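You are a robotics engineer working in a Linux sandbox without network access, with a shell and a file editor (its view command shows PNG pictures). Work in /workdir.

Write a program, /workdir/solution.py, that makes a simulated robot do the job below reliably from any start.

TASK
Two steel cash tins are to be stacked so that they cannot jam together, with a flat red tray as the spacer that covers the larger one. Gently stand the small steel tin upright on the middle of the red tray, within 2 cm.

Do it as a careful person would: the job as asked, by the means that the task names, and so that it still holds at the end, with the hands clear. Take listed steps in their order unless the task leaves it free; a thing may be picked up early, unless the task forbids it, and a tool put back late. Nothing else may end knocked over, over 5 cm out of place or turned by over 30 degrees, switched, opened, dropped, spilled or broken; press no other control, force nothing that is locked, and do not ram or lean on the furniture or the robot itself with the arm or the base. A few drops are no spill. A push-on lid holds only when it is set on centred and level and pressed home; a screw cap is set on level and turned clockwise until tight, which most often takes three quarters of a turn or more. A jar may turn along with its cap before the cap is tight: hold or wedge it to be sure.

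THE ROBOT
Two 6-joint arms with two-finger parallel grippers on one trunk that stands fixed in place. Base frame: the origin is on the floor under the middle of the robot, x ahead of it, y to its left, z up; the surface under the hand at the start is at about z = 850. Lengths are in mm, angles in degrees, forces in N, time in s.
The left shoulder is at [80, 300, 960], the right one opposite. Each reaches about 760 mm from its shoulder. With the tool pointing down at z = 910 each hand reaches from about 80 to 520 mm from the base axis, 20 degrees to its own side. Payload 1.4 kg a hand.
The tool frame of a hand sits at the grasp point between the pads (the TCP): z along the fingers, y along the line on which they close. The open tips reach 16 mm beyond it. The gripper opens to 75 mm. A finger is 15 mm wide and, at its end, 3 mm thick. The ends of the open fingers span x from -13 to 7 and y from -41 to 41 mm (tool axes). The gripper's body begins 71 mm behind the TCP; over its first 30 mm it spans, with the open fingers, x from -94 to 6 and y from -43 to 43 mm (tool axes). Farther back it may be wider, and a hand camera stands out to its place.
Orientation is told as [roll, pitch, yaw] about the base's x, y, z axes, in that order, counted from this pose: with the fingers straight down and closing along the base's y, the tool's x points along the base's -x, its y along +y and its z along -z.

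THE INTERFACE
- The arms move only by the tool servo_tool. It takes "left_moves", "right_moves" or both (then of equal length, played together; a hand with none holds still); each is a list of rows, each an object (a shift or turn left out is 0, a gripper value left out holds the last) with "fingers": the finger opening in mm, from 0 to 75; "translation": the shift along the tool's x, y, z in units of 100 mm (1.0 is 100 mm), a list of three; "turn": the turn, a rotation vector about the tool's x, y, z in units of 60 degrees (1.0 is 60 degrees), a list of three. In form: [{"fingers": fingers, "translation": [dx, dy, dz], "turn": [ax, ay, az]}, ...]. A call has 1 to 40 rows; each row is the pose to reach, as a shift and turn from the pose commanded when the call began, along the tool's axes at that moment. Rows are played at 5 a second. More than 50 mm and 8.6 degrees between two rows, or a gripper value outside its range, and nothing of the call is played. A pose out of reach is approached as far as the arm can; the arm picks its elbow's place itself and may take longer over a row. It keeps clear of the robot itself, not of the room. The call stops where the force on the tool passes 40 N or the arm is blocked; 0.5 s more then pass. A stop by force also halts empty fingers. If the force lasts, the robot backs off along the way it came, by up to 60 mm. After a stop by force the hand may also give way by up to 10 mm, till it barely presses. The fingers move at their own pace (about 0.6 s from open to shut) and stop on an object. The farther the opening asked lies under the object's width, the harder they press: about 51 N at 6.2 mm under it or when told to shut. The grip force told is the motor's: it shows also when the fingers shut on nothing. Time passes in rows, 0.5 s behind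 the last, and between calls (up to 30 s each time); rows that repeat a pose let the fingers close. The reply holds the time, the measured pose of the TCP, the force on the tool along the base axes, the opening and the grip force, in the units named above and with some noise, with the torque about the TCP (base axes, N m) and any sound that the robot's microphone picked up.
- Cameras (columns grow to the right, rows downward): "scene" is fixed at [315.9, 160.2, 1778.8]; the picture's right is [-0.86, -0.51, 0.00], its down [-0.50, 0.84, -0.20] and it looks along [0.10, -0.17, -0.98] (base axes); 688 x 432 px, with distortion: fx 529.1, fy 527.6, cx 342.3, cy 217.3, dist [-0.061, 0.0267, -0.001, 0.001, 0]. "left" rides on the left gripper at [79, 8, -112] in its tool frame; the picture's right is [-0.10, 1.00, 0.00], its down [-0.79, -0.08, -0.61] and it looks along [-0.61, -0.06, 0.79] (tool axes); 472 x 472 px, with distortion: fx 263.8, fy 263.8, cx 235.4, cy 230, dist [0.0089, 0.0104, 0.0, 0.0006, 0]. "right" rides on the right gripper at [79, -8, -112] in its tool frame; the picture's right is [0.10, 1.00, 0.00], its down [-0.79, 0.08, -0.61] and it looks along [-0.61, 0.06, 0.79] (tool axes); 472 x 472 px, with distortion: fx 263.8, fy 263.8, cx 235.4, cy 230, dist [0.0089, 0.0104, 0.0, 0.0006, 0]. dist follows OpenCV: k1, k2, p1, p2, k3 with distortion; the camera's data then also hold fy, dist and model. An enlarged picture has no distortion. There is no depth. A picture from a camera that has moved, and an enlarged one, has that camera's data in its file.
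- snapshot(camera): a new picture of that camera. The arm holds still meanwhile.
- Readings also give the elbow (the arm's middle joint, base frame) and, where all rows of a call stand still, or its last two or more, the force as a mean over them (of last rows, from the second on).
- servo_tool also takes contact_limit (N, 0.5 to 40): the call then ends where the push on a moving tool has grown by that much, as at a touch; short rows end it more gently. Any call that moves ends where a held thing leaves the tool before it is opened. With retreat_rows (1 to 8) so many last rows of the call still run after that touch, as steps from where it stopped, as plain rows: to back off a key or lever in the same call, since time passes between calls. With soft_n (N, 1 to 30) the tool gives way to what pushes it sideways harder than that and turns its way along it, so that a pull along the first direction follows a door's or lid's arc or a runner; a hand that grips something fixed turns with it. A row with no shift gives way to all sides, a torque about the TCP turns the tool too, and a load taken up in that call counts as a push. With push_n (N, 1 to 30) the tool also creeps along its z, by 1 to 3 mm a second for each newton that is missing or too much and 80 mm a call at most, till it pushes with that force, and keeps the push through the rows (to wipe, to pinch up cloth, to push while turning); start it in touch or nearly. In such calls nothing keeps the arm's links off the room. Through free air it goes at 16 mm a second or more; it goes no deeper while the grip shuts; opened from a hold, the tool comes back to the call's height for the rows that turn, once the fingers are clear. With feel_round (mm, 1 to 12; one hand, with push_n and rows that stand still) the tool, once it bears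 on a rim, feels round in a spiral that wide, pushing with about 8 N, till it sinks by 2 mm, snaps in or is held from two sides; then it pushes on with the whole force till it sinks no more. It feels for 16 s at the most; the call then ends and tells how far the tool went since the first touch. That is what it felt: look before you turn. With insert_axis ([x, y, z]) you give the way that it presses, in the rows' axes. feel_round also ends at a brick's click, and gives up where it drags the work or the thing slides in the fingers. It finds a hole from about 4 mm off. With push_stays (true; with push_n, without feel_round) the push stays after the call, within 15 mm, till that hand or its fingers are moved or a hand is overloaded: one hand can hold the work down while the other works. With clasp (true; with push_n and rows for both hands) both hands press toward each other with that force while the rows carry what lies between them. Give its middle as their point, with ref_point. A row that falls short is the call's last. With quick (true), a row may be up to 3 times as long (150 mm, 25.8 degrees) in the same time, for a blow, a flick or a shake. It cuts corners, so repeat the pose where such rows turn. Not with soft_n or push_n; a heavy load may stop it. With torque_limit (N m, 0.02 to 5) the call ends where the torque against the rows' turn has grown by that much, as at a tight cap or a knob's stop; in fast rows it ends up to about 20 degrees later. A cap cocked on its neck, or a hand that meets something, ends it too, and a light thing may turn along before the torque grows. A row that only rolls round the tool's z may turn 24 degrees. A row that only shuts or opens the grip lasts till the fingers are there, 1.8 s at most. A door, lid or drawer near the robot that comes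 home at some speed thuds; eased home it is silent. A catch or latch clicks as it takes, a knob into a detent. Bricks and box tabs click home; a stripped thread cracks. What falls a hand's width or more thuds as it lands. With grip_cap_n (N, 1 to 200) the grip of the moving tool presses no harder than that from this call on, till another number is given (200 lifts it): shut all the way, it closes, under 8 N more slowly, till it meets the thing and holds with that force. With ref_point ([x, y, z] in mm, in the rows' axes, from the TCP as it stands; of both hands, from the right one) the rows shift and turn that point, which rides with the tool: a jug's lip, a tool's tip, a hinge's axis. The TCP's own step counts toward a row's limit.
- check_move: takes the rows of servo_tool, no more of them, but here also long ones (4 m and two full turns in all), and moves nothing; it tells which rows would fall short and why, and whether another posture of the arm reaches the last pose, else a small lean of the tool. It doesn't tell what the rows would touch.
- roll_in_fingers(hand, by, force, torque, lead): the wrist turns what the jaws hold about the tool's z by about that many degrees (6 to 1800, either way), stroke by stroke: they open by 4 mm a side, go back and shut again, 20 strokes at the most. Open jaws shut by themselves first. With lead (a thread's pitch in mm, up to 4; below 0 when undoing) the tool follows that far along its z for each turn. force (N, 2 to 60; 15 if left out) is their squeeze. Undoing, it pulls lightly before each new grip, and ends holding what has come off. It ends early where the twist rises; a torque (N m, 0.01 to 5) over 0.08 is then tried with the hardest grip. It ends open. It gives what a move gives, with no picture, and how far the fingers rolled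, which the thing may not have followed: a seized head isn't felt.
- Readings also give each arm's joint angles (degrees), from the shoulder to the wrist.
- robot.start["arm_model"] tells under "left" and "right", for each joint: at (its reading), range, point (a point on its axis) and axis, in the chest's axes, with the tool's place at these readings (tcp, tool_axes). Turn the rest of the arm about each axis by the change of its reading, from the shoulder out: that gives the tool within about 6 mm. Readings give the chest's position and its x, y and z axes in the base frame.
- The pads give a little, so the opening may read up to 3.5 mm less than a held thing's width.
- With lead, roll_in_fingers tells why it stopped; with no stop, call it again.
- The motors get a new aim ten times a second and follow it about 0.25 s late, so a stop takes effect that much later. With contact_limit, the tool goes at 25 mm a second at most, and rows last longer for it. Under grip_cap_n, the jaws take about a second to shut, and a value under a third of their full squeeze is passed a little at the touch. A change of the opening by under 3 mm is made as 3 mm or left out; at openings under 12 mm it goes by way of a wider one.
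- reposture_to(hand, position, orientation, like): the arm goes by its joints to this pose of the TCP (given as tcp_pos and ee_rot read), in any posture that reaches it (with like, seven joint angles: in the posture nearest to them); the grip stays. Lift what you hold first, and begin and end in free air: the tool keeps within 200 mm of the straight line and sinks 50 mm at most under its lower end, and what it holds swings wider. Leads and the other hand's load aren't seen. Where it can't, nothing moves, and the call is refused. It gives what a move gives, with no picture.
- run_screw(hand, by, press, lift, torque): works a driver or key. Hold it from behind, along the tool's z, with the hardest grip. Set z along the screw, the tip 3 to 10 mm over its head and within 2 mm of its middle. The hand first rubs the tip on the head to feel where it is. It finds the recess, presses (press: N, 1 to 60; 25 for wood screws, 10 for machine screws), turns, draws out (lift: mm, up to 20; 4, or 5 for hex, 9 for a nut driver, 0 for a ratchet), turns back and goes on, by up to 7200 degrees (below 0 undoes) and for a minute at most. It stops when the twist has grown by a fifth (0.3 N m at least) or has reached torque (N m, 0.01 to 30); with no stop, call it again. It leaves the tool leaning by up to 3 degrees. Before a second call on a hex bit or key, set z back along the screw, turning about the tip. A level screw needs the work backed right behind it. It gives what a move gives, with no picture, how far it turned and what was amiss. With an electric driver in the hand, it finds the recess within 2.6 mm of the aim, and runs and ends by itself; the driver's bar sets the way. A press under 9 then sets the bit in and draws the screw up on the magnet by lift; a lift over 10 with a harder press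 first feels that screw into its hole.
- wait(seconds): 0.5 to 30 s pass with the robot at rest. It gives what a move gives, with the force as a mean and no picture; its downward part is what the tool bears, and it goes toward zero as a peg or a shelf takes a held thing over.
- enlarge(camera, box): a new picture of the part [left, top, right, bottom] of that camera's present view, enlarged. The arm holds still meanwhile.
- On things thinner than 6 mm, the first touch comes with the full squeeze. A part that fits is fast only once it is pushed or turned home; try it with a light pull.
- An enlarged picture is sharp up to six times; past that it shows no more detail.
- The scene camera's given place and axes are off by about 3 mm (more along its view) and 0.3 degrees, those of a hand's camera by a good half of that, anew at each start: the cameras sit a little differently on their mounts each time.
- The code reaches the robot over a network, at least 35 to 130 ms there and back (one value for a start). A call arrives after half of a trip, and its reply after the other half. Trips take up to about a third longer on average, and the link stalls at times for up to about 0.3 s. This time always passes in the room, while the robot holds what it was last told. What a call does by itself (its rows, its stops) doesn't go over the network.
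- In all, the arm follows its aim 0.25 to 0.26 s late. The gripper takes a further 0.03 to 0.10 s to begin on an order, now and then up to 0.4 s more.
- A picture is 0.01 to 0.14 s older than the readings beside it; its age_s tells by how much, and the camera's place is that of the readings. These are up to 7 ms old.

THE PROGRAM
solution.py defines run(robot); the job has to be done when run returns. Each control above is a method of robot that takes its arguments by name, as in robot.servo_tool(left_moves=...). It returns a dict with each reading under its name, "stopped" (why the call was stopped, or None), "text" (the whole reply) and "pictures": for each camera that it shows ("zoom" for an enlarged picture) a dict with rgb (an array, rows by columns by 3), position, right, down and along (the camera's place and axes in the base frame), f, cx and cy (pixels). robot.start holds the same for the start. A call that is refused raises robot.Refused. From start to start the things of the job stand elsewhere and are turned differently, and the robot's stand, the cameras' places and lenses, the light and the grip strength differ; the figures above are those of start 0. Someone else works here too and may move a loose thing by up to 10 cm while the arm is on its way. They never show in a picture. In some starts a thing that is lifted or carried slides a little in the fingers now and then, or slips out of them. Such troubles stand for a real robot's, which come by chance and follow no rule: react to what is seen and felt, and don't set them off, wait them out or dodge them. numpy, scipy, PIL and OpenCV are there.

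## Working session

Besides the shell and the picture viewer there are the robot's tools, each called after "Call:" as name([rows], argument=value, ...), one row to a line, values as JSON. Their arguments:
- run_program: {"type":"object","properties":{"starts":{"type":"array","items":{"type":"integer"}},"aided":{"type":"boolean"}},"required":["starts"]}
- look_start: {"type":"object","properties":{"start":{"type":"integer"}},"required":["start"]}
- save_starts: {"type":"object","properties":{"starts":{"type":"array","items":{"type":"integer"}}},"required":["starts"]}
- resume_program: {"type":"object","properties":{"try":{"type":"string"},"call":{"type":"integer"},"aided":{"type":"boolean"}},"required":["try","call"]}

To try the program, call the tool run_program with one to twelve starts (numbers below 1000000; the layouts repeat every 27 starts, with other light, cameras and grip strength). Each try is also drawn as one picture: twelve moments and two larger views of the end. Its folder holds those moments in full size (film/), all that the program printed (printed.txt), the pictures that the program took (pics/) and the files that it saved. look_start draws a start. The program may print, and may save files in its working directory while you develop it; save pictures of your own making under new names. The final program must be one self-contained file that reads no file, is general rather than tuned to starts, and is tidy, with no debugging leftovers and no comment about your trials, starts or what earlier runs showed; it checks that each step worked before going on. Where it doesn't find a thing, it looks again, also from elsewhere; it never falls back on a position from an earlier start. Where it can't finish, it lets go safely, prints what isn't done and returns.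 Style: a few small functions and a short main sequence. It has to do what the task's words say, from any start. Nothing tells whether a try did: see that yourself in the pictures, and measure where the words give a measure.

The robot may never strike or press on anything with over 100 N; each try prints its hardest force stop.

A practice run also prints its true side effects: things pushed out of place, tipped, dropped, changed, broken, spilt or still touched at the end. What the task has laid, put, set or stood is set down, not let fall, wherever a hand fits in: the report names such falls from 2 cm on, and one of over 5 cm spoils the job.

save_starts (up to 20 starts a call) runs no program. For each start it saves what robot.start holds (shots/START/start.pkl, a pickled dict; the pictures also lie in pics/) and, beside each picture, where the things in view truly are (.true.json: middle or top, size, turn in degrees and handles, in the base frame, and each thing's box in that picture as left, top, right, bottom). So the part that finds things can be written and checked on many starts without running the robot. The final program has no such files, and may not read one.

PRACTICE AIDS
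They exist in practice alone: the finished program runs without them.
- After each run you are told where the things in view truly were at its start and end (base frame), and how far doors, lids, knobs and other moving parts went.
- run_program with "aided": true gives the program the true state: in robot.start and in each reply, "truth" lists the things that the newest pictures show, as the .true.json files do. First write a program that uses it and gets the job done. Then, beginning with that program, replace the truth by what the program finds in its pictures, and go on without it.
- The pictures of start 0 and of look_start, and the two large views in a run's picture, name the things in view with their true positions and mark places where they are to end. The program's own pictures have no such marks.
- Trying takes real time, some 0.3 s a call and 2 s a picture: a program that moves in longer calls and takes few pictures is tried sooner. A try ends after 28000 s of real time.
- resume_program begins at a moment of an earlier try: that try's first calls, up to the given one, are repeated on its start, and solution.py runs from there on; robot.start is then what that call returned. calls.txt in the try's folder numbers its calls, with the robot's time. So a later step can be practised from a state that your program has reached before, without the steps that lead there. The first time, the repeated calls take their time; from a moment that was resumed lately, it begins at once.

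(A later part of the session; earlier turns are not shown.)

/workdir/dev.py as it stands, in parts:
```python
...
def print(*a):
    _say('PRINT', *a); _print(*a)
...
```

Call:
run_program(starts=[54018,54019,54020,54021,54022,54023,54024,54025,54026])

```text
start 54018: the program ran to its end; ended at 66 s after 50 calls; force stops 0; side effects: none; picture: runs/032_start54018/film.png
truly, at the start (base frame, mm): cash tin middle [460.0, -140.0, 867.0], turned -90.0 degrees; cash tray middle [500.0, 50.0, 890.0], turned 0.0 degrees; coin middle [476.0, -166.0, 855.0], turned -118.0 degrees; coin middle [476.0, -140.0, 855.0], turned 8.0 degrees; coin middle [476.0, -114.0, 855.0], turned -136.0 degrees; humidifier dial middle [615.0, 235.0, 900.0], turned to 0.0 degrees (shut 0.0, open 120.0); hand vacuum middle [570.0, -409.0, 926.0], turned -85.0 degrees; cash tin middle [500.0, 50.0, 867.0], turned -90.0 degrees; dusters drawer middle [480.0, 86.0, 695.0], slid to 0.0 (shut 0.0, open 336.0); filling jug middle [657.0, 442.0, 920.0], turned 110.0 degrees; humidifier middle [720.0, 270.0, 945.0], turned -90.0 degrees; humidifier lid middle [713.0, 270.0, 1048.0], turned to -0.0 degrees (shut 0.0, open 100.0); kitchen scale tare button middle [664.0, -55.0, 869.0], slid to -0.0 (shut 0.0, open 2.0); room shampoo bottle middle [830.0, -350.0, 924.0], turned -90.0 degrees; bin bags drawer middle [480.0, 86.0, 515.0], slid to 0.0 (shut 0.0, open 336.0); shampoo stock bottle middle [830.0, -230.0, 949.0], turned -90.0 degrees
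truly, at the end (base frame, mm): cash tin middle [502.0, 51.0, 905.0], turned -90.0 degrees; cash tray middle [500.0, 50.0, 890.0], turned 0.0 degrees; humidifier dial middle [615.0, 235.0, 900.0], turned to 0.0 degrees (shut 0.0, open 120.0); coin middle [522.0, 78.0, 894.0], turned -143.0 degrees; coin middle [518.0, 64.0, 893.0], turned 3.0 degrees; cash tin middle [500.0, 50.0, 867.0], turned -90.0 degrees; coin middle [515.0, 33.0, 893.0], turned -108.0 degrees; dusters drawer middle [480.0, 86.0, 695.0], slid to 0.0 (shut 0.0, open 336.0); filling jug middle [657.0, 442.0, 920.0], turned 110.0 degrees; hand vacuum middle [570.0, -409.0, 926.0], turned -85.0 degrees; hand vacuum power button middle [577.0, -489.0, 1002.0], slid to -0.0 (shut 0.0, open 2.0); humidifier middle [720.0, 270.0, 945.0], turned -90.0 degrees; humidifier lid middle [713.0, 270.0, 1048.0], turned to -0.0 degrees (shut 0.0, open 100.0); bin bags drawer middle [480.0, 86.0, 515.0], slid to 0.0 (shut 0.0, open 336.0); kitchen scale tare button middle [664.0, -55.0, 869.0], slid to -0.0 (shut 0.0, open 2.0)
truly, parts that move: humidifier dial turns from 0 (shut) to 120 (open) degrees: 0 at the start, 0 to 0 on the way, 0 at the end; dusters drawer slides from 0 (shut) to 336 (open) mm: 0 at the start, 0 to 0 on the way, 0 at the end; humidifier lid turns from 0 (shut) to 100 (open) degrees: -0 at the start, -0 to -0 on the way, -0 at the end; kitchen scale tare button slides from 0 (shut) to 2 (open) mm: -0 at the start, -0 to -0 on the way, -0 at the end; bin bags drawer slides from 0 (shut) to 336 (open) mm: 0 at the start, 0 to 0 on the way, 0 at the end; hand vacuum power button slides from 0 (shut) to 2 (open) mm: -0 at the start, -0 to -0 on the way, -0 at the end
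Done: the tin stands on the middle of the tray.

start 54019: the program ran to its end; ended at 61 s after 44 calls; force stops 0; side effects: none; picture: runs/032_start54019/film.png
truly, at the start (base frame, mm): cash tin middle [510.0, -40.0, 867.0], turned -90.0 degrees; cash tray middle [550.0, 150.0, 890.0], turned 0.0 degrees; cash tin middle [550.0, 150.0, 867.0], turned -90.0 degrees; hand vacuum middle [620.0, -309.0, 926.0], turned -85.0 degrees; dusters drawer middle [530.0, 186.0, 695.0], slid to 0.0 (shut 0.0, open 336.0); coin middle [526.0, -66.0, 855.0], turned -118.0 degrees; humidifier dial middle [665.0, 335.0, 900.0], turned to 0.0 degrees (shut 0.0, open 120.0); hand vacuum power button middle [627.0, -389.0, 1002.0], slid to -0.0 (shut 0.0, open 2.0); coin middle [526.0, -40.0, 855.0], turned 8.0 degrees; coin middle [526.0, -14.0, 855.0], turned -136.0 degrees; humidifier middle [770.0, 370.0, 945.0], turned -90.0 degrees; filling jug middle [707.0, 542.0, 920.0], turned 110.0 degrees; humidifier lid middle [763.0, 370.0, 1048.0], turned to -0.0 degrees (shut 0.0, open 100.0); kitchen scale tare button middle [714.0, 45.0, 869.0], slid to -0.0 (shut 0.0, open 2.0); bin bags drawer middle [530.0, 186.0, 515.0], slid to 0.0 (shut 0.0, open 336.0); cleaners cupboard door middle [406.0, -319.0, 448.0], turned to 0.0 degrees (shut 0.0, open 100.0)
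truly, at the end (base frame, mm): cash tin middle [553.0, 150.0, 905.0], turned -90.0 degrees; cash tray middle [550.0, 150.0, 890.0], turned 0.0 degrees; hand vacuum middle [620.0, -309.0, 926.0], turned -85.0 degrees; hand vacuum power button middle [627.0, -389.0, 1002.0], slid to -0.0 (shut 0.0, open 2.0); coin middle [568.0, 176.0, 893.0], turned -136.0 degrees; coin middle [568.0, 151.0, 893.0], turned 7.0 degrees; coin middle [568.0, 125.0, 893.0], turned -118.0 degrees; humidifier dial middle [665.0, 335.0, 900.0], turned to 0.0 degrees (shut 0.0, open 120.0); dusters drawer middle [530.0, 186.0, 695.0], slid to 0.0 (shut 0.0, open 336.0); cleaners cupboard door middle [406.0, -319.0, 448.0], turned to 0.0 degrees (shut 0.0, open 100.0)
truly, parts that move: dusters drawer slides from 0 (shut) to 336 (open) mm: 0 at the start, 0 to 0 on the way, 0 at the end; humidifier dial turns from 0 (shut) to 120 (open) degrees: 0 at the start, 0 to 0 on the way, 0 at the end; hand vacuum power button slides from 0 (shut) to 2 (open) mm: -0 at the start, -0 to -0 on the way, -0 at the end; humidifier lid turns from 0 (shut) to 100 (open) degrees: -0 at the start, -0 to -0 on the way, -0 at the end; kitchen scale tare button slides from 0 (shut) to 2 (open) mm: -0 at the start, -0 to -0 on the way, -0 at the end; bin bags drawer slides from 0 (shut) to 336 (open) mm: 0 at the start, 0 to 0 on the way, 0 at the end; cleaners cupboard door turns from 0 (shut) to 100 (open) degrees: 0 at the start, 0 to 0 on the way, 0 at the end
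Done: the tin stands on the middle of the tray.

start 54020: the program ran to its end; ended at 64 s after 48 calls; force stops 0; side effects: none; picture: runs/032_start54020/film.png
truly, at the start (base frame, mm): cash tin middle [460.0, -40.0, 867.0], turned -90.0 degrees; cash tray middle [500.0, 150.0, 890.0], turned 0.0 degrees; hand vacuum middle [570.0, -309.0, 926.0], turned -85.0 degrees; cash tin middle [500.0, 150.0, 867.0], turned -90.0 degrees; humidifier dial middle [615.0, 335.0, 900.0], turned to 0.0 degrees (shut 0.0, open 120.0); hand vacuum power button middle [577.0, -389.0, 1002.0], slid to -0.0 (shut 0.0, open 2.0); dusters drawer middle [480.0, 186.0, 695.0], slid to 0.0 (shut 0.0, open 336.0); coin middle [476.0, -66.0, 855.0], turned -118.0 degrees; coin middle [476.0, -40.0, 855.0], turned 8.0 degrees; coin middle [476.0, -14.0, 855.0], turned -136.0 degrees; humidifier middle [720.0, 370.0, 945.0], turned -90.0 degrees; filling jug middle [657.0, 542.0, 920.0], turned 110.0 degrees; humidifier lid middle [713.0, 370.0, 1048.0], turned to -0.0 degrees (shut 0.0, open 100.0); kitchen scale tare button middle [664.0, 45.0, 869.0], slid to -0.0 (shut 0.0, open 2.0); bin bags drawer middle [480.0, 186.0, 515.0], slid to 0.0 (shut 0.0, open 336.0); kitchen scale middle [750.0, 100.0, 859.0], turned -90.0 degrees
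truly, at the end (base frame, mm): cash tin middle [504.0, 149.0, 905.0], turned -91.0 degrees; cash tray middle [500.0, 150.0, 890.0], turned 0.0 degrees; hand vacuum middle [570.0, -309.0, 926.0], turned -85.0 degrees; hand vacuum power button middle [577.0, -389.0, 1002.0], slid to -0.0 (shut 0.0, open 2.0); coin middle [521.0, 175.0, 893.0], turned -137.0 degrees; coin middle [520.0, 149.0, 893.0], turned 6.0 degrees; cash tin middle [500.0, 150.0, 867.0], turned -90.0 degrees; coin middle [520.0, 123.0, 893.0], turned -120.0 degrees; humidifier dial middle [615.0, 335.0, 900.0], turned to 0.0 degrees (shut 0.0, open 120.0); dusters drawer middle [480.0, 186.0, 695.0], slid to 0.0 (shut 0.0, open 336.0); humidifier lid middle [713.0, 370.0, 1048.0], turned to -0.0 degrees (shut 0.0, open 100.0); humidifier middle [720.0, 370.0, 945.0], turned -90.0 degrees; room shampoo bottle middle [830.0, -250.0, 924.0], turned -90.0 degrees; kitchen scale tare button middle [664.0, 45.0, 869.0], slid to -0.0 (shut 0.0, open 2.0); cleaners cupboard door middle [356.0, -319.0, 448.0], turned to 0.0 degrees (shut 0.0, open 100.0); bottle cap middle [830.0, -250.0, 989.0], turned -90.0 degrees
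truly, parts that move: humidifier dial turns from 0 (shut) to 120 (open) degrees: 0 at the start, 0 to 0 on the way, 0 at the end; hand vacuum power button slides from 0 (shut) to 2 (open) mm: -0 at the start, -0 to -0 on the way, -0 at the end; dusters drawer slides from 0 (shut) to 336 (open) mm: 0 at the start, 0 to 0 on the way, 0 at the end; humidifier lid turns from 0 (shut) to 100 (open) degrees: -0 at the start, -0 to -0 on the way, -0 at the end; kitchen scale tare button slides from 0 (shut) to 2 (open) mm: -0 at the start, -0 to -0 on the way, -0 at the end; bin bags drawer slides from 0 (shut) to 336 (open) mm: 0 at the start, 0 to 0 on the way, 0 at the end; cleaners cupboard door turns from 0 (shut) to 100 (open) degrees: 0 at the start, 0 to 0 on the way, 0 at the end
Done: the tin stands on the middle of the tray.

start 54021: the program ran to its end; ended at 63 s after 47 calls; force stops 0; side effects: none; picture: runs/032_start54021/film.png
truly, at the start (base frame, mm): cash tin middle [510.0, -40.0, 867.0], turned -90.0 degrees; cash tray middle [550.0, 150.0, 890.0], turned 0.0 degrees; cash tin middle [550.0, 150.0, 867.0], turned -90.0 degrees; hand vacuum middle [620.0, -309.0, 926.0], turned -85.0 degrees; dusters drawer middle [530.0, 186.0, 695.0], slid to 0.0 (shut 0.0, open 336.0); coin middle [526.0, -66.0, 855.0], turned -118.0 degrees; humidifier dial middle [665.0, 335.0, 900.0], turned to 0.0 degrees (shut 0.0, open 120.0); hand vacuum power button middle [627.0, -389.0, 1002.0], slid to -0.0 (shut 0.0, open 2.0); coin middle [526.0, -40.0, 855.0], turned 8.0 degrees; coin middle [526.0, -14.0, 855.0], turned -136.0 degrees; humidifier middle [770.0, 370.0, 945.0], turned -90.0 degrees; filling jug middle [707.0, 542.0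, 920.0], turned 110.0 degrees; humidifier lid middle [763.0, 370.0, 1048.0], turned to -0.0 degrees (shut 0.0, open 100.0); kitchen scale tare button middle [714.0, 45.0, 869.0], slid to -0.0 (shut 0.0, open 2.0); bin bags drawer middle [530.0, 186.0, 515.0], slid to 0.0 (shut 0.0, open 336.0); cleaners cupboard door middle [406.0, -319.0, 448.0], turned to 0.0 degrees (shut 0.0, open 100.0)
truly, at the end (base frame, mm): cash tin middle [554.0, 149.0, 905.0], turned -90.0 degrees; cash tray middle [550.0, 150.0, 890.0], turned 0.0 degrees; hand vacuum middle [620.0, -309.0, 926.0], turned -85.0 degrees; hand vacuum power button middle [627.0, -389.0, 1002.0], slid to -0.0 (shut 0.0, open 2.0); coin middle [570.0, 175.0, 893.0], turned -136.0 degrees; coin middle [570.0, 148.0, 893.0], turned 8.0 degrees; coin middle [570.0, 122.0, 893.0], turned -118.0 degrees; humidifier dial middle [665.0, 335.0, 900.0], turned to 0.0 degrees (shut 0.0, open 120.0); dusters drawer middle [530.0, 186.0, 695.0], slid to 0.0 (shut 0.0, open 336.0); cleaners cupboard door middle [406.0, -319.0, 448.0], turned to 0.0 degrees (shut 0.0, open 100.0)
truly, parts that move: dusters drawer slides from 0 (shut) to 336 (open) mm: 0 at the start, 0 to 0 on the way, 0 at the end; humidifier dial turns from 0 (shut) to 120 (open) degrees: 0 at the start, 0 to 0 on the way, 0 at the end; hand vacuum power button slides from 0 (shut) to 2 (open) mm: -0 at the start, -0 to -0 on the way, -0 at the end; humidifier lid turns from 0 (shut) to 100 (open) degrees: -0 at the start, -0 to -0 on the way, -0 at the end; kitchen scale tare button slides from 0 (shut) to 2 (open) mm: -0 at the start, -0 to -0 on the way, -0 at the end; bin bags drawer slides from 0 (shut) to 336 (open) mm: 0 at the start,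 0 to 0 on the way, 0 at the end; cleaners cupboard door turns from 0 (shut) to 100 (open) degrees: 0 at the start, 0 to 0 on the way, 0 at the end
Done: the tin stands on the middle of the tray.

start 54022: the program ran to its end; ended at 68 s after 51 calls; force stops 0; side effects: none; picture: runs/032_start54022/film.png
truly, at the start (base frame, mm): cash tin middle [510.0, -140.0, 867.0], turned -90.0 degrees; cash tray middle [550.0, 50.0, 890.0], turned 0.0 degrees; coin middle [526.0, -166.0, 855.0], turned -118.0 degrees; coin middle [526.0, -140.0, 855.0], turned 8.0 degrees; coin middle [526.0, -114.0, 855.0], turned -136.0 degrees; hand vacuum middle [620.0, -409.0, 926.0], turned -85.0 degrees; humidifier dial middle [665.0, 235.0, 900.0], turned to 0.0 degrees (shut 0.0, open 120.0); cash tin middle [550.0, 50.0, 867.0], turned -90.0 degrees; dusters drawer middle [530.0, 86.0, 695.0], slid to 0.0 (shut 0.0, open 336.0); filling jug middle [707.0, 442.0, 920.0], turned 110.0 degrees; humidifier middle [770.0, 270.0, 945.0], turned -90.0 degrees; humidifier lid middle [763.0, 270.0, 1048.0], turned to -0.0 degrees (shut 0.0, open 100.0); kitchen scale tare button middle [714.0, -55.0, 869.0], slid to -0.0 (shut 0.0, open 2.0); bin bags drawer middle [530.0, 86.0, 515.0], slid to 0.0 (shut 0.0, open 336.0)
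truly, at the end (base frame, mm): cash tin middle [551.0, 50.0, 905.0], turned -90.0 degrees; cash tray middle [550.0, 50.0, 890.0], turned 0.0 degrees; humidifier dial middle [665.0, 235.0, 900.0], turned to 0.0 degrees (shut 0.0, open 120.0); coin middle [567.0, 77.0, 893.0], turned -136.0 degrees; cash tin middle [550.0, 50.0, 867.0], turned -90.0 degrees; coin middle [567.0, 51.0, 893.0], turned 8.0 degrees; dusters drawer middle [530.0, 86.0, 695.0], slid to 0.0 (shut 0.0, open 336.0); coin middle [571.0, 27.0, 893.0], turned -118.0 degrees; filling jug middle [707.0, 442.0, 920.0], turned 110.0 degrees; hand vacuum middle [620.0, -409.0, 926.0], turned -85.0 degrees; hand vacuum power button middle [627.0, -489.0, 1002.0], slid to -0.0 (shut 0.0, open 2.0); humidifier middle [770.0, 270.0, 945.0], turned -90.0 degrees; humidifier lid middle [763.0, 270.0, 1048.0], turned to -0.0 degrees (shut 0.0, open 100.0); bin bags drawer middle [530.0, 86.0, 515.0], slid to 0.0 (shut 0.0, open 336.0)
truly, parts that move: humidifier dial turns from 0 (shut) to 120 (open) degrees: 0 at the start, 0 to 0 on the way, 0 at the end; dusters drawer slides from 0 (shut) to 336 (open) mm: 0 at the start, 0 to 0 on the way, 0 at the end; humidifier lid turns from 0 (shut) to 100 (open) degrees: -0 at the start, -0 to -0 on the way, -0 at the end; kitchen scale tare button slides from 0 (shut) to 2 (open) mm: -0 at the start, -0 to -0 on the way, -0 at the end; bin bags drawer slides from 0 (shut) to 336 (open) mm: 0 at the start, 0 to 0 on the way, 0 at the end; hand vacuum power button slides from 0 (shut) to 2 (open) mm: -0 at the start, -0 to -0 on the way, -0 at the end
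Done: the tin stands on the middle of the tray.

start 54023: the program ran to its end; ended at 63 s after 47 calls; force stops 0; side effects: none; picture: runs/032_start54023/film.png
truly, at the start (base frame, mm): cash tin middle [460.0, -140.0, 867.0], turned -90.0 degrees; cash tray middle [500.0, 50.0, 890.0], turned 0.0 degrees; coin middle [476.0, -166.0, 855.0], turned -118.0 degrees; coin middle [476.0, -140.0, 855.0], turned 8.0 degrees; coin middle [476.0, -114.0, 855.0], turned -136.0 degrees; humidifier dial middle [615.0, 235.0, 900.0], turned to 0.0 degrees (shut 0.0, open 120.0); hand vacuum middle [570.0, -409.0, 926.0], turned -85.0 degrees; cash tin middle [500.0, 50.0, 867.0], turned -90.0 degrees; hand vacuum power button middle [577.0, -489.0, 1002.0], slid to -0.0 (shut 0.0, open 2.0); dusters drawer middle [480.0, 86.0, 695.0], slid to 0.0 (shut 0.0, open 336.0); filling jug middle [657.0, 442.0, 920.0], turned 110.0 degrees; humidifier middle [720.0, 270.0, 945.0], turned -90.0 degrees; humidifier lid middle [713.0, 270.0, 1048.0], turned to -0.0 degrees (shut 0.0, open 100.0); kitchen scale tare button middle [664.0, -55.0, 869.0], slid to -0.0 (shut 0.0, open 2.0); bin bags drawer middle [480.0, 86.0, 515.0], slid to 0.0 (shut 0.0, open 336.0); room shampoo bottle middle [830.0, -350.0, 924.0], turned -90.0 degrees
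truly, at the end (base frame, mm): cash tin middle [502.0, 52.0, 905.0], turned -90.0 degrees; cash tray middle [500.0, 50.0, 890.0], turned 0.0 degrees; humidifier dial middle [615.0, 235.0, 900.0], turned to 0.0 degrees (shut 0.0, open 120.0); coin middle [510.0, 79.0, 894.0], turned -132.0 degrees; coin middle [514.0, 69.0, 893.0], turned 20.0 degrees; cash tin middle [500.0, 50.0, 867.0], turned -90.0 degrees; coin middle [517.0, 33.0, 893.0], turned -111.0 degrees; dusters drawer middle [480.0, 86.0, 695.0], slid to 0.0 (shut 0.0, open 336.0); filling jug middle [657.0, 442.0, 920.0], turned 110.0 degrees; hand vacuum middle [570.0, -409.0, 926.0], turned -85.0 degrees; hand vacuum power button middle [577.0, -489.0, 1002.0], slid to -0.0 (shut 0.0, open 2.0); humidifier middle [720.0, 270.0, 945.0], turned -90.0 degrees; humidifier lid middle [713.0, 270.0, 1048.0], turned to -0.0 degrees (shut 0.0, open 100.0); bin bags drawer middle [480.0, 86.0, 515.0], slid to 0.0 (shut 0.0, open 336.0); kitchen scale tare button middle [664.0, -55.0, 869.0], slid to -0.0 (shut 0.0, open 2.0)
truly, parts that move: humidifier dial turns from 0 (shut) to 120 (open) degrees: 0 at the start, 0 to 0 on the way, 0 at the end; hand vacuum power button slides from 0 (shut) to 2 (open) mm: -0 at the start, -0 to -0 on the way, -0 at the end; dusters drawer slides from 0 (shut) to 336 (open) mm: 0 at the start, 0 to 0 on the way, 0 at the end; humidifier lid turns from 0 (shut) to 100 (open) degrees: -0 at the start, -0 to -0 on the way, -0 at the end; kitchen scale tare button slides from 0 (shut) to 2 (open) mm: -0 at the start, -0 to -0 on the way, -0 at the end; bin bags drawer slides from 0 (shut) to 336 (open) mm: 0 at the start, 0 to 0 on the way, 0 at the end
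Done: the tin stands on the middle of the tray.

start 54024: the program ran to its end; ended at 60 s after 44 calls; force stops 0; side effects: none; picture: runs/032_start54024/film.png
truly, at the start (base frame, mm): cash tin middle [510.0, -90.0, 867.0], turned -90.0 degrees; cash tray middle [550.0, 100.0, 890.0], turned 0.0 degrees; coin middle [526.0, -116.0, 855.0], turned -118.0 degrees; coin middle [526.0, -90.0, 855.0], turned 8.0 degrees; hand vacuum middle [620.0, -359.0, 926.0], turned -85.0 degrees; cash tin middle [550.0, 100.0, 867.0], turned -90.0 degrees; coin middle [526.0, -64.0, 855.0], turned -136.0 degrees; humidifier dial middle [665.0, 285.0, 900.0], turned to 0.0 degrees (shut 0.0, open 120.0); dusters drawer middle [530.0, 136.0, 695.0], slid to 0.0 (shut 0.0, open 336.0); hand vacuum power button middle [627.0, -439.0, 1002.0], slid to -0.0 (shut 0.0, open 2.0); filling jug middle [707.0, 492.0, 920.0], turned 110.0 degrees; humidifier middle [770.0, 320.0, 945.0], turned -90.0 degrees; humidifier lid middle [763.0, 320.0, 1048.0], turned to -0.0 degrees (shut 0.0, open 100.0); bin bags drawer middle [530.0, 136.0, 515.0], slid to 0.0 (shut 0.0, open 336.0); kitchen scale tare button middle [714.0, -5.0, 869.0], slid to -0.0 (shut 0.0, open 2.0); cleaners cupboard door middle [406.0, -369.0, 448.0], turned to 0.0 degrees (shut 0.0, open 100.0)
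truly, at the end (base frame, mm): cash tin middle [552.0, 100.0, 905.0], turned -90.0 degrees; cash tray middle [550.0, 100.0, 890.0], turned 0.0 degrees; hand vacuum middle [620.0, -359.0, 926.0], turned -85.0 degrees; hand vacuum power button middle [627.0, -439.0, 1002.0], slid to -0.0 (shut 0.0, open 2.0); coin middle [568.0, 126.0, 893.0], turned -137.0 degrees; cash tin middle [550.0, 100.0, 867.0], turned -90.0 degrees; coin middle [567.0, 99.0, 893.0], turned 6.0 degrees; humidifier dial middle [665.0, 285.0, 900.0], turned to 0.0 degrees (shut 0.0, open 120.0); coin middle [568.0, 75.0, 893.0], turned -119.0 degrees; dusters drawer middle [530.0, 136.0, 695.0], slid to 0.0 (shut 0.0, open 336.0); kitchen scale tare button middle [714.0, -5.0, 869.0], slid to -0.0 (shut 0.0, open 2.0); cleaners cupboard door middle [406.0, -369.0, 448.0], turned to 0.0 degrees (shut 0.0, open 100.0)
truly, parts that move: humidifier dial turns from 0 (shut) to 120 (open) degrees: 0 at the start, 0 to 0 on the way, 0 at the end; dusters drawer slides from 0 (shut) to 336 (open) mm: 0 at the start, 0 to 0 on the way, 0 at the end; hand vacuum power button slides from 0 (shut) to 2 (open) mm: -0 at the start, -0 to -0 on the way, -0 at the end; humidifier lid turns from 0 (shut) to 100 (open) degrees: -0 at the start, -0 to -0 on the way, -0 at the end; bin bags drawer slides from 0 (shut) to 336 (open) mm: 0 at the start, 0 to 0 on the way, 0 at the end; kitchen scale tare button slides from 0 (shut) to 2 (open) mm: -0 at the start, -0 to -0 on the way, -0 at the end; cleaners cupboard door turns from 0 (shut) to 100 (open) degrees: 0 at the start, 0 to 0 on the way, 0 at the end
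Done: the tin stands on the middle of the tray.

start 54025: the program ran to its end; ended at 63 s after 46 calls; force stops 0; side effects: none; picture: runs/032_start54025/film.png
truly, at the start (base frame, mm): cash tin middle [460.0, -40.0, 867.0], turned -90.0 degrees; cash tray middle [500.0, 150.0, 890.0], turned 0.0 degrees; cash tin middle [500.0, 150.0, 867.0], turned -90.0 degrees; hand vacuum middle [570.0, -309.0, 926.0], turned -85.0 degrees; humidifier dial middle [615.0, 335.0, 900.0], turned to 0.0 degrees (shut 0.0, open 120.0); hand vacuum power button middle [577.0, -389.0, 1002.0], slid to -0.0 (shut 0.0, open 2.0); dusters drawer middle [480.0, 186.0, 695.0], slid to 0.0 (shut 0.0, open 336.0); coin middle [476.0, -66.0, 855.0], turned -118.0 degrees; coin middle [476.0, -40.0, 855.0], turned 8.0 degrees; coin middle [476.0, -14.0, 855.0], turned -136.0 degrees; humidifier middle [720.0, 370.0, 945.0], turned -90.0 degrees; humidifier lid middle [713.0, 370.0, 1048.0], turned to -0.0 degrees (shut 0.0, open 100.0); filling jug middle [657.0, 542.0, 920.0], turned 110.0 degrees; kitchen scale tare button middle [664.0, 45.0, 869.0], slid to -0.0 (shut 0.0, open 2.0); bin bags drawer middle [480.0, 186.0, 515.0], slid to 0.0 (shut 0.0, open 336.0); kitchen scale middle [750.0, 100.0, 859.0], turned -90.0 degrees
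truly, at the end (base frame, mm): cash tin middle [503.0, 149.0, 905.0], turned -91.0 degrees; cash tray middle [500.0, 150.0, 890.0], turned 0.0 degrees; hand vacuum middle [570.0, -309.0, 926.0], turned -85.0 degrees; hand vacuum power button middle [577.0, -389.0, 1002.0], slid to -0.0 (shut 0.0, open 2.0); coin middle [520.0, 175.0, 893.0], turned -136.0 degrees; coin middle [520.0, 149.0, 893.0], turned 7.0 degrees; coin middle [520.0, 123.0, 893.0], turned -119.0 degrees; humidifier dial middle [615.0, 335.0, 900.0], turned to 0.0 degrees (shut 0.0, open 120.0); dusters drawer middle [480.0, 186.0, 695.0], slid to 0.0 (shut 0.0, open 336.0); humidifier lid middle [713.0, 370.0, 1048.0], turned to -0.0 degrees (shut 0.0, open 100.0); humidifier middle [720.0, 370.0, 945.0], turned -90.0 degrees; filling jug middle [657.0, 542.0, 920.0], turned 110.0 degrees; room shampoo bottle middle [830.0, -250.0, 924.0], turned -90.0 degrees; kitchen scale tare button middle [664.0, 45.0, 869.0], slid to -0.0 (shut 0.0, open 2.0); cleaners cupboard door middle [356.0, -319.0, 448.0], turned to 0.0 degrees (shut 0.0, open 100.0); bottle cap middle [830.0, -250.0, 989.0], turned -90.0 degrees
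truly, parts that move: humidifier dial turns from 0 (shut) to 120 (open) degrees: 0 at the start, 0 to 0 on the way, 0 at the end; hand vacuum power button slides from 0 (shut) to 2 (open) mm: -0 at the start, -0 to -0 on the way, -0 at the end; dusters drawer slides from 0 (shut) to 336 (open) mm: 0 at the start, 0 to 0 on the way, 0 at the end; humidifier lid turns from 0 (shut) to 100 (open) degrees: -0 at the start, -0 to -0 on the way, -0 at the end; kitchen scale tare button slides from 0 (shut) to 2 (open) mm: -0 at the start, -0 to -0 on the way, -0 at the end; bin bags drawer slides from 0 (shut) to 336 (open) mm: 0 at the start, 0 to 0 on the way, 0 at the end; cleaners cupboard door turns from 0 (shut) to 100 (open) degrees: 0 at the start, 0 to 0 on the way, 0 at the end
Done: the tin stands on the middle of the tray.

start 54026: the program ran to its end; ended at 60 s after 44 calls; force stops 0; side effects: none; picture: runs/032_start54026/film.png
truly, at the start (base frame, mm): cash tin middle [460.0, -140.0, 867.0], turned -90.0 degrees; cash tray middle [500.0, 50.0, 890.0], turned 0.0 degrees; coin middle [476.0, -166.0, 855.0], turned -118.0 degrees; coin middle [476.0, -140.0, 855.0], turned 8.0 degrees; coin middle [476.0, -114.0, 855.0], turned -136.0 degrees; hand vacuum middle [570.0, -409.0, 926.0], turned -85.0 degrees; humidifier dial middle [615.0, 235.0, 900.0], turned to 0.0 degrees (shut 0.0, open 120.0); cash tin middle [500.0, 50.0, 867.0], turned -90.0 degrees; filling jug middle [657.0, 442.0, 920.0], turned 110.0 degrees; humidifier middle [720.0, 270.0, 945.0], turned -90.0 degrees; humidifier lid middle [713.0, 270.0, 1048.0], turned to -0.0 degrees (shut 0.0, open 100.0); kitchen scale tare button middle [664.0, -55.0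, 869.0], slid to -0.0 (shut 0.0, open 2.0); room shampoo bottle middle [830.0, -350.0, 924.0], turned -90.0 degrees; bin bags drawer middle [480.0, 86.0, 515.0], slid to 0.0 (shut 0.0, open 336.0); shampoo stock bottle middle [830.0, -230.0, 949.0], turned -90.0 degrees
truly, at the end (base frame, mm): cash tin middle [503.0, 51.0, 905.0], turned -90.0 degrees; cash tray middle [500.0, 50.0, 890.0], turned 0.0 degrees; humidifier dial middle [615.0, 235.0, 900.0], turned to 0.0 degrees (shut 0.0, open 120.0); coin middle [519.0, 77.0, 893.0], turned -136.0 degrees; cash tin middle [500.0, 50.0, 867.0], turned -90.0 degrees; coin middle [519.0, 51.0, 893.0], turned 7.0 degrees; filling jug middle [657.0, 442.0, 920.0], turned 110.0 degrees; dusters drawer middle [480.0, 86.0, 695.0], slid to 0.0 (shut 0.0, open 336.0); coin middle [519.0, 25.0, 893.0], turned -118.0 degrees; hand vacuum middle [570.0, -409.0, 926.0], turned -85.0 degrees; hand vacuum power button middle [577.0, -489.0, 1002.0], slid to -0.0 (shut 0.0, open 2.0); humidifier middle [720.0, 270.0, 945.0], turned -90.0 degrees; humidifier lid middle [713.0, 270.0, 1048.0], turned to -0.0 degrees (shut 0.0, open 100.0); bin bags drawer middle [480.0, 86.0, 515.0], slid to 0.0 (shut 0.0, open 336.0); kitchen scale tare button middle [664.0, -55.0, 869.0], slid to -0.0 (shut 0.0, open 2.0)
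truly, parts that move: humidifier dial turns from 0 (shut) to 120 (open) degrees: 0 at the start, 0 to 0 on the way, 0 at the end; humidifier lid turns from 0 (shut) to 100 (open) degrees: -0 at the start, -0 to -0 on the way, -0 at the end; kitchen scale tare button slides from 0 (shut) to 2 (open) mm: -0 at the start, -0 to -0 on the way, -0 at the end; bin bags drawer slides from 0 (shut) to 336 (open) mm: 0 at the start, 0 to 0 on the way, 0 at the end; dusters drawer slides from 0 (shut) to 336 (open) mm: 0 at the start, 0 to 0 on the way, 0 at the end; hand vacuum power button slides from 0 (shut) to 2 (open) mm: -0 at the start, -0 to -0 on the way, -0 at the end
Done: the tin stands on the middle of the tray.
```

View /workdir/runs/032_start54023/film.png

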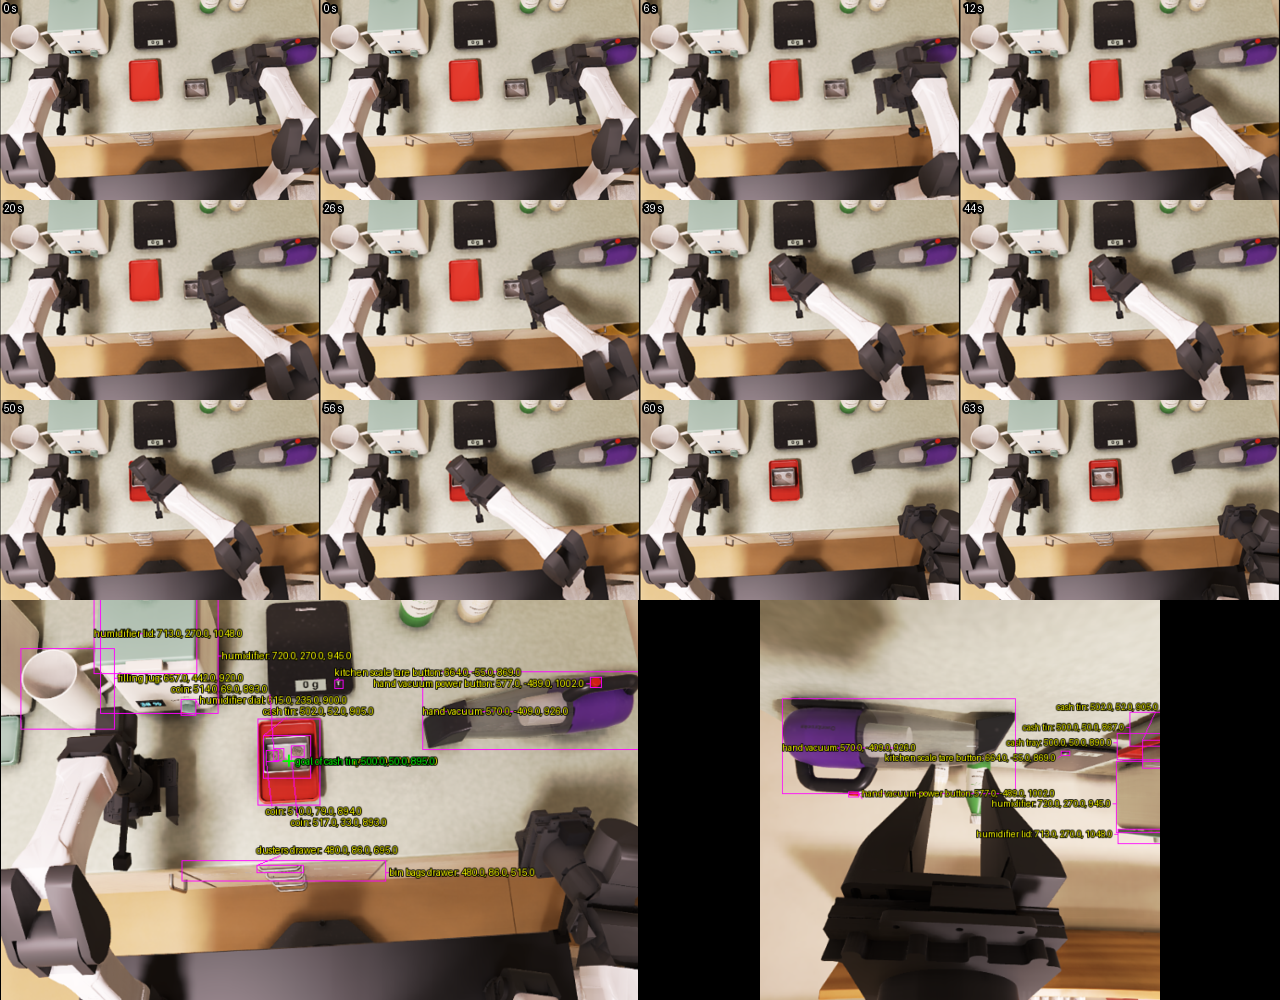

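```bash
cd /workdir && ls runs/032_start54023 runs/032_start54023/pics runs/032_start54023/film; cat runs/032_start54023/calls.txt | cut -c1-260
```

```text
runs/032_start54023:
calls.txt
film
film.png
pics
printed.txt
solution.py

runs/032_start54023/film:
00_0s.png
01_0s.png
02_6s.png
03_12s.png
04_20s.png
05_26s.png
06_39s.png
07_44s.png
08_50s.png
09_56s.png
10_60s.png
11_63s.png

runs/032_start54023/pics:
000_left.json
000_left.png
000_right.json
000_right.png
000_scene.json
000_scene.png
001_scene.json
001_scene.png
002_zoom.json
002_zoom.png
003_zoom.json
003_zoom.png
009_right.json
009_right.png
014_right.json
014_right.png
017_right.json
017_right.png
023_right.json
023_right.png
032_right.json
032_right.png
037_right.json
037_right.png
054_scene.json
054_scene.png
055_zoom.json
055_zoom.png
056_zoom.json
056_zoom.png
1 0.1 s snapshot
2 0.9 s enlarge
3 3.2 s enlarge
4 3.9 s check_move
5 6.1 s servo_tool
6 7.1 s servo_tool
7 9.9 s servo_tool
8 9.9 s snapshot
9 12.5 s servo_tool
10 13.4 s servo_tool
11 14.4 s servo_tool
12 14.5 s snapshot
13 16.2 s servo_tool
14 17.1 s servo_tool
15 17.2 s snapshot
16 20.0 s servo_tool
17 21.1 s servo_tool
18 22.1 s servo_tool
19 23.2 s servo_tool
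20 23.3 s snapshot
21 26.0 s servo_tool
22 27.2 s servo_tool
23 28.4 s servo_tool
24 30.6 s servo_tool
25 34.0 s servo_tool
26 35.0 s servo_tool
27 35.0 s snapshot
28 38.3 s servo_tool
29 39.3 s servo_tool
30 40.3 s servo_tool
31 40.4 s snapshot
32 43.2 s servo_tool
33 44.4 s servo_tool
34 45.6 s servo_tool
35 46.8 s servo_tool
36 48.0 s servo_tool
37 48.9 s servo_tool
38 50.1 s servo_tool
39 51.5 s servo_tool
40 52.7 s servo_tool
41 53.9 s servo_tool
42 54.8 s servo_tool
43 56.4 s servo_tool
44 59.8 s servo_tool
45 59.8 s snapshot
46 60.6 s enlarge
47 62.9 s enlarge
```

```bash
cd /workdir && python3 - <<'E'
from PIL import Image
import glob
rows=[]
for d in ['runs/032_start54023','runs/032_start54018']:
    fs=sorted(glob.glob(d+'/pics/*_right.png'))[1:]
    zs=sorted(glob.glob(d+'/pics/*_zoom.png'))
    sel=[zs[1]]+fs[-4:]+[zs[-1]]
    print([s.split('/')[-1] for s in sel])
    rows.append([Image.open(s).convert('RGB').resize((320,320)) for s in sel])
W=Image.new('RGB',(320*6,640))
for j,r in enumerate(rows):
    for i,im in enumerate(r): W.paste(im,(320*i,320*j))
W.save('coins_check.png')
E
```

```text
['003_zoom.png', '017_right.png', '023_right.png', '032_right.png', '037_right.png', '056_zoom.png']
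['003_zoom.png', '023_right.png', '032_right.png', '034_right.png', '038_right.png', '060_zoom.png']
```

View /workdir/coins_check.png

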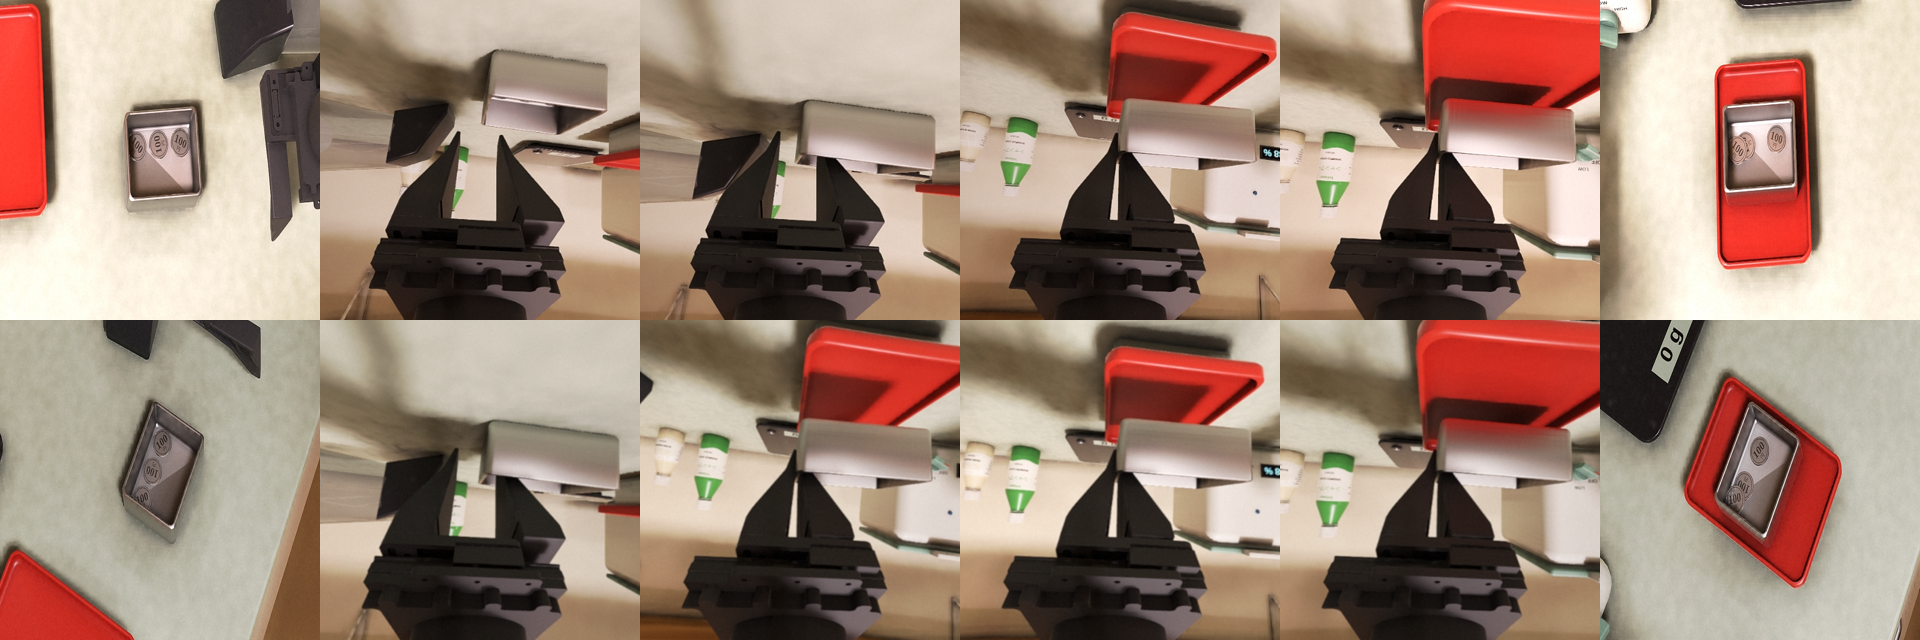

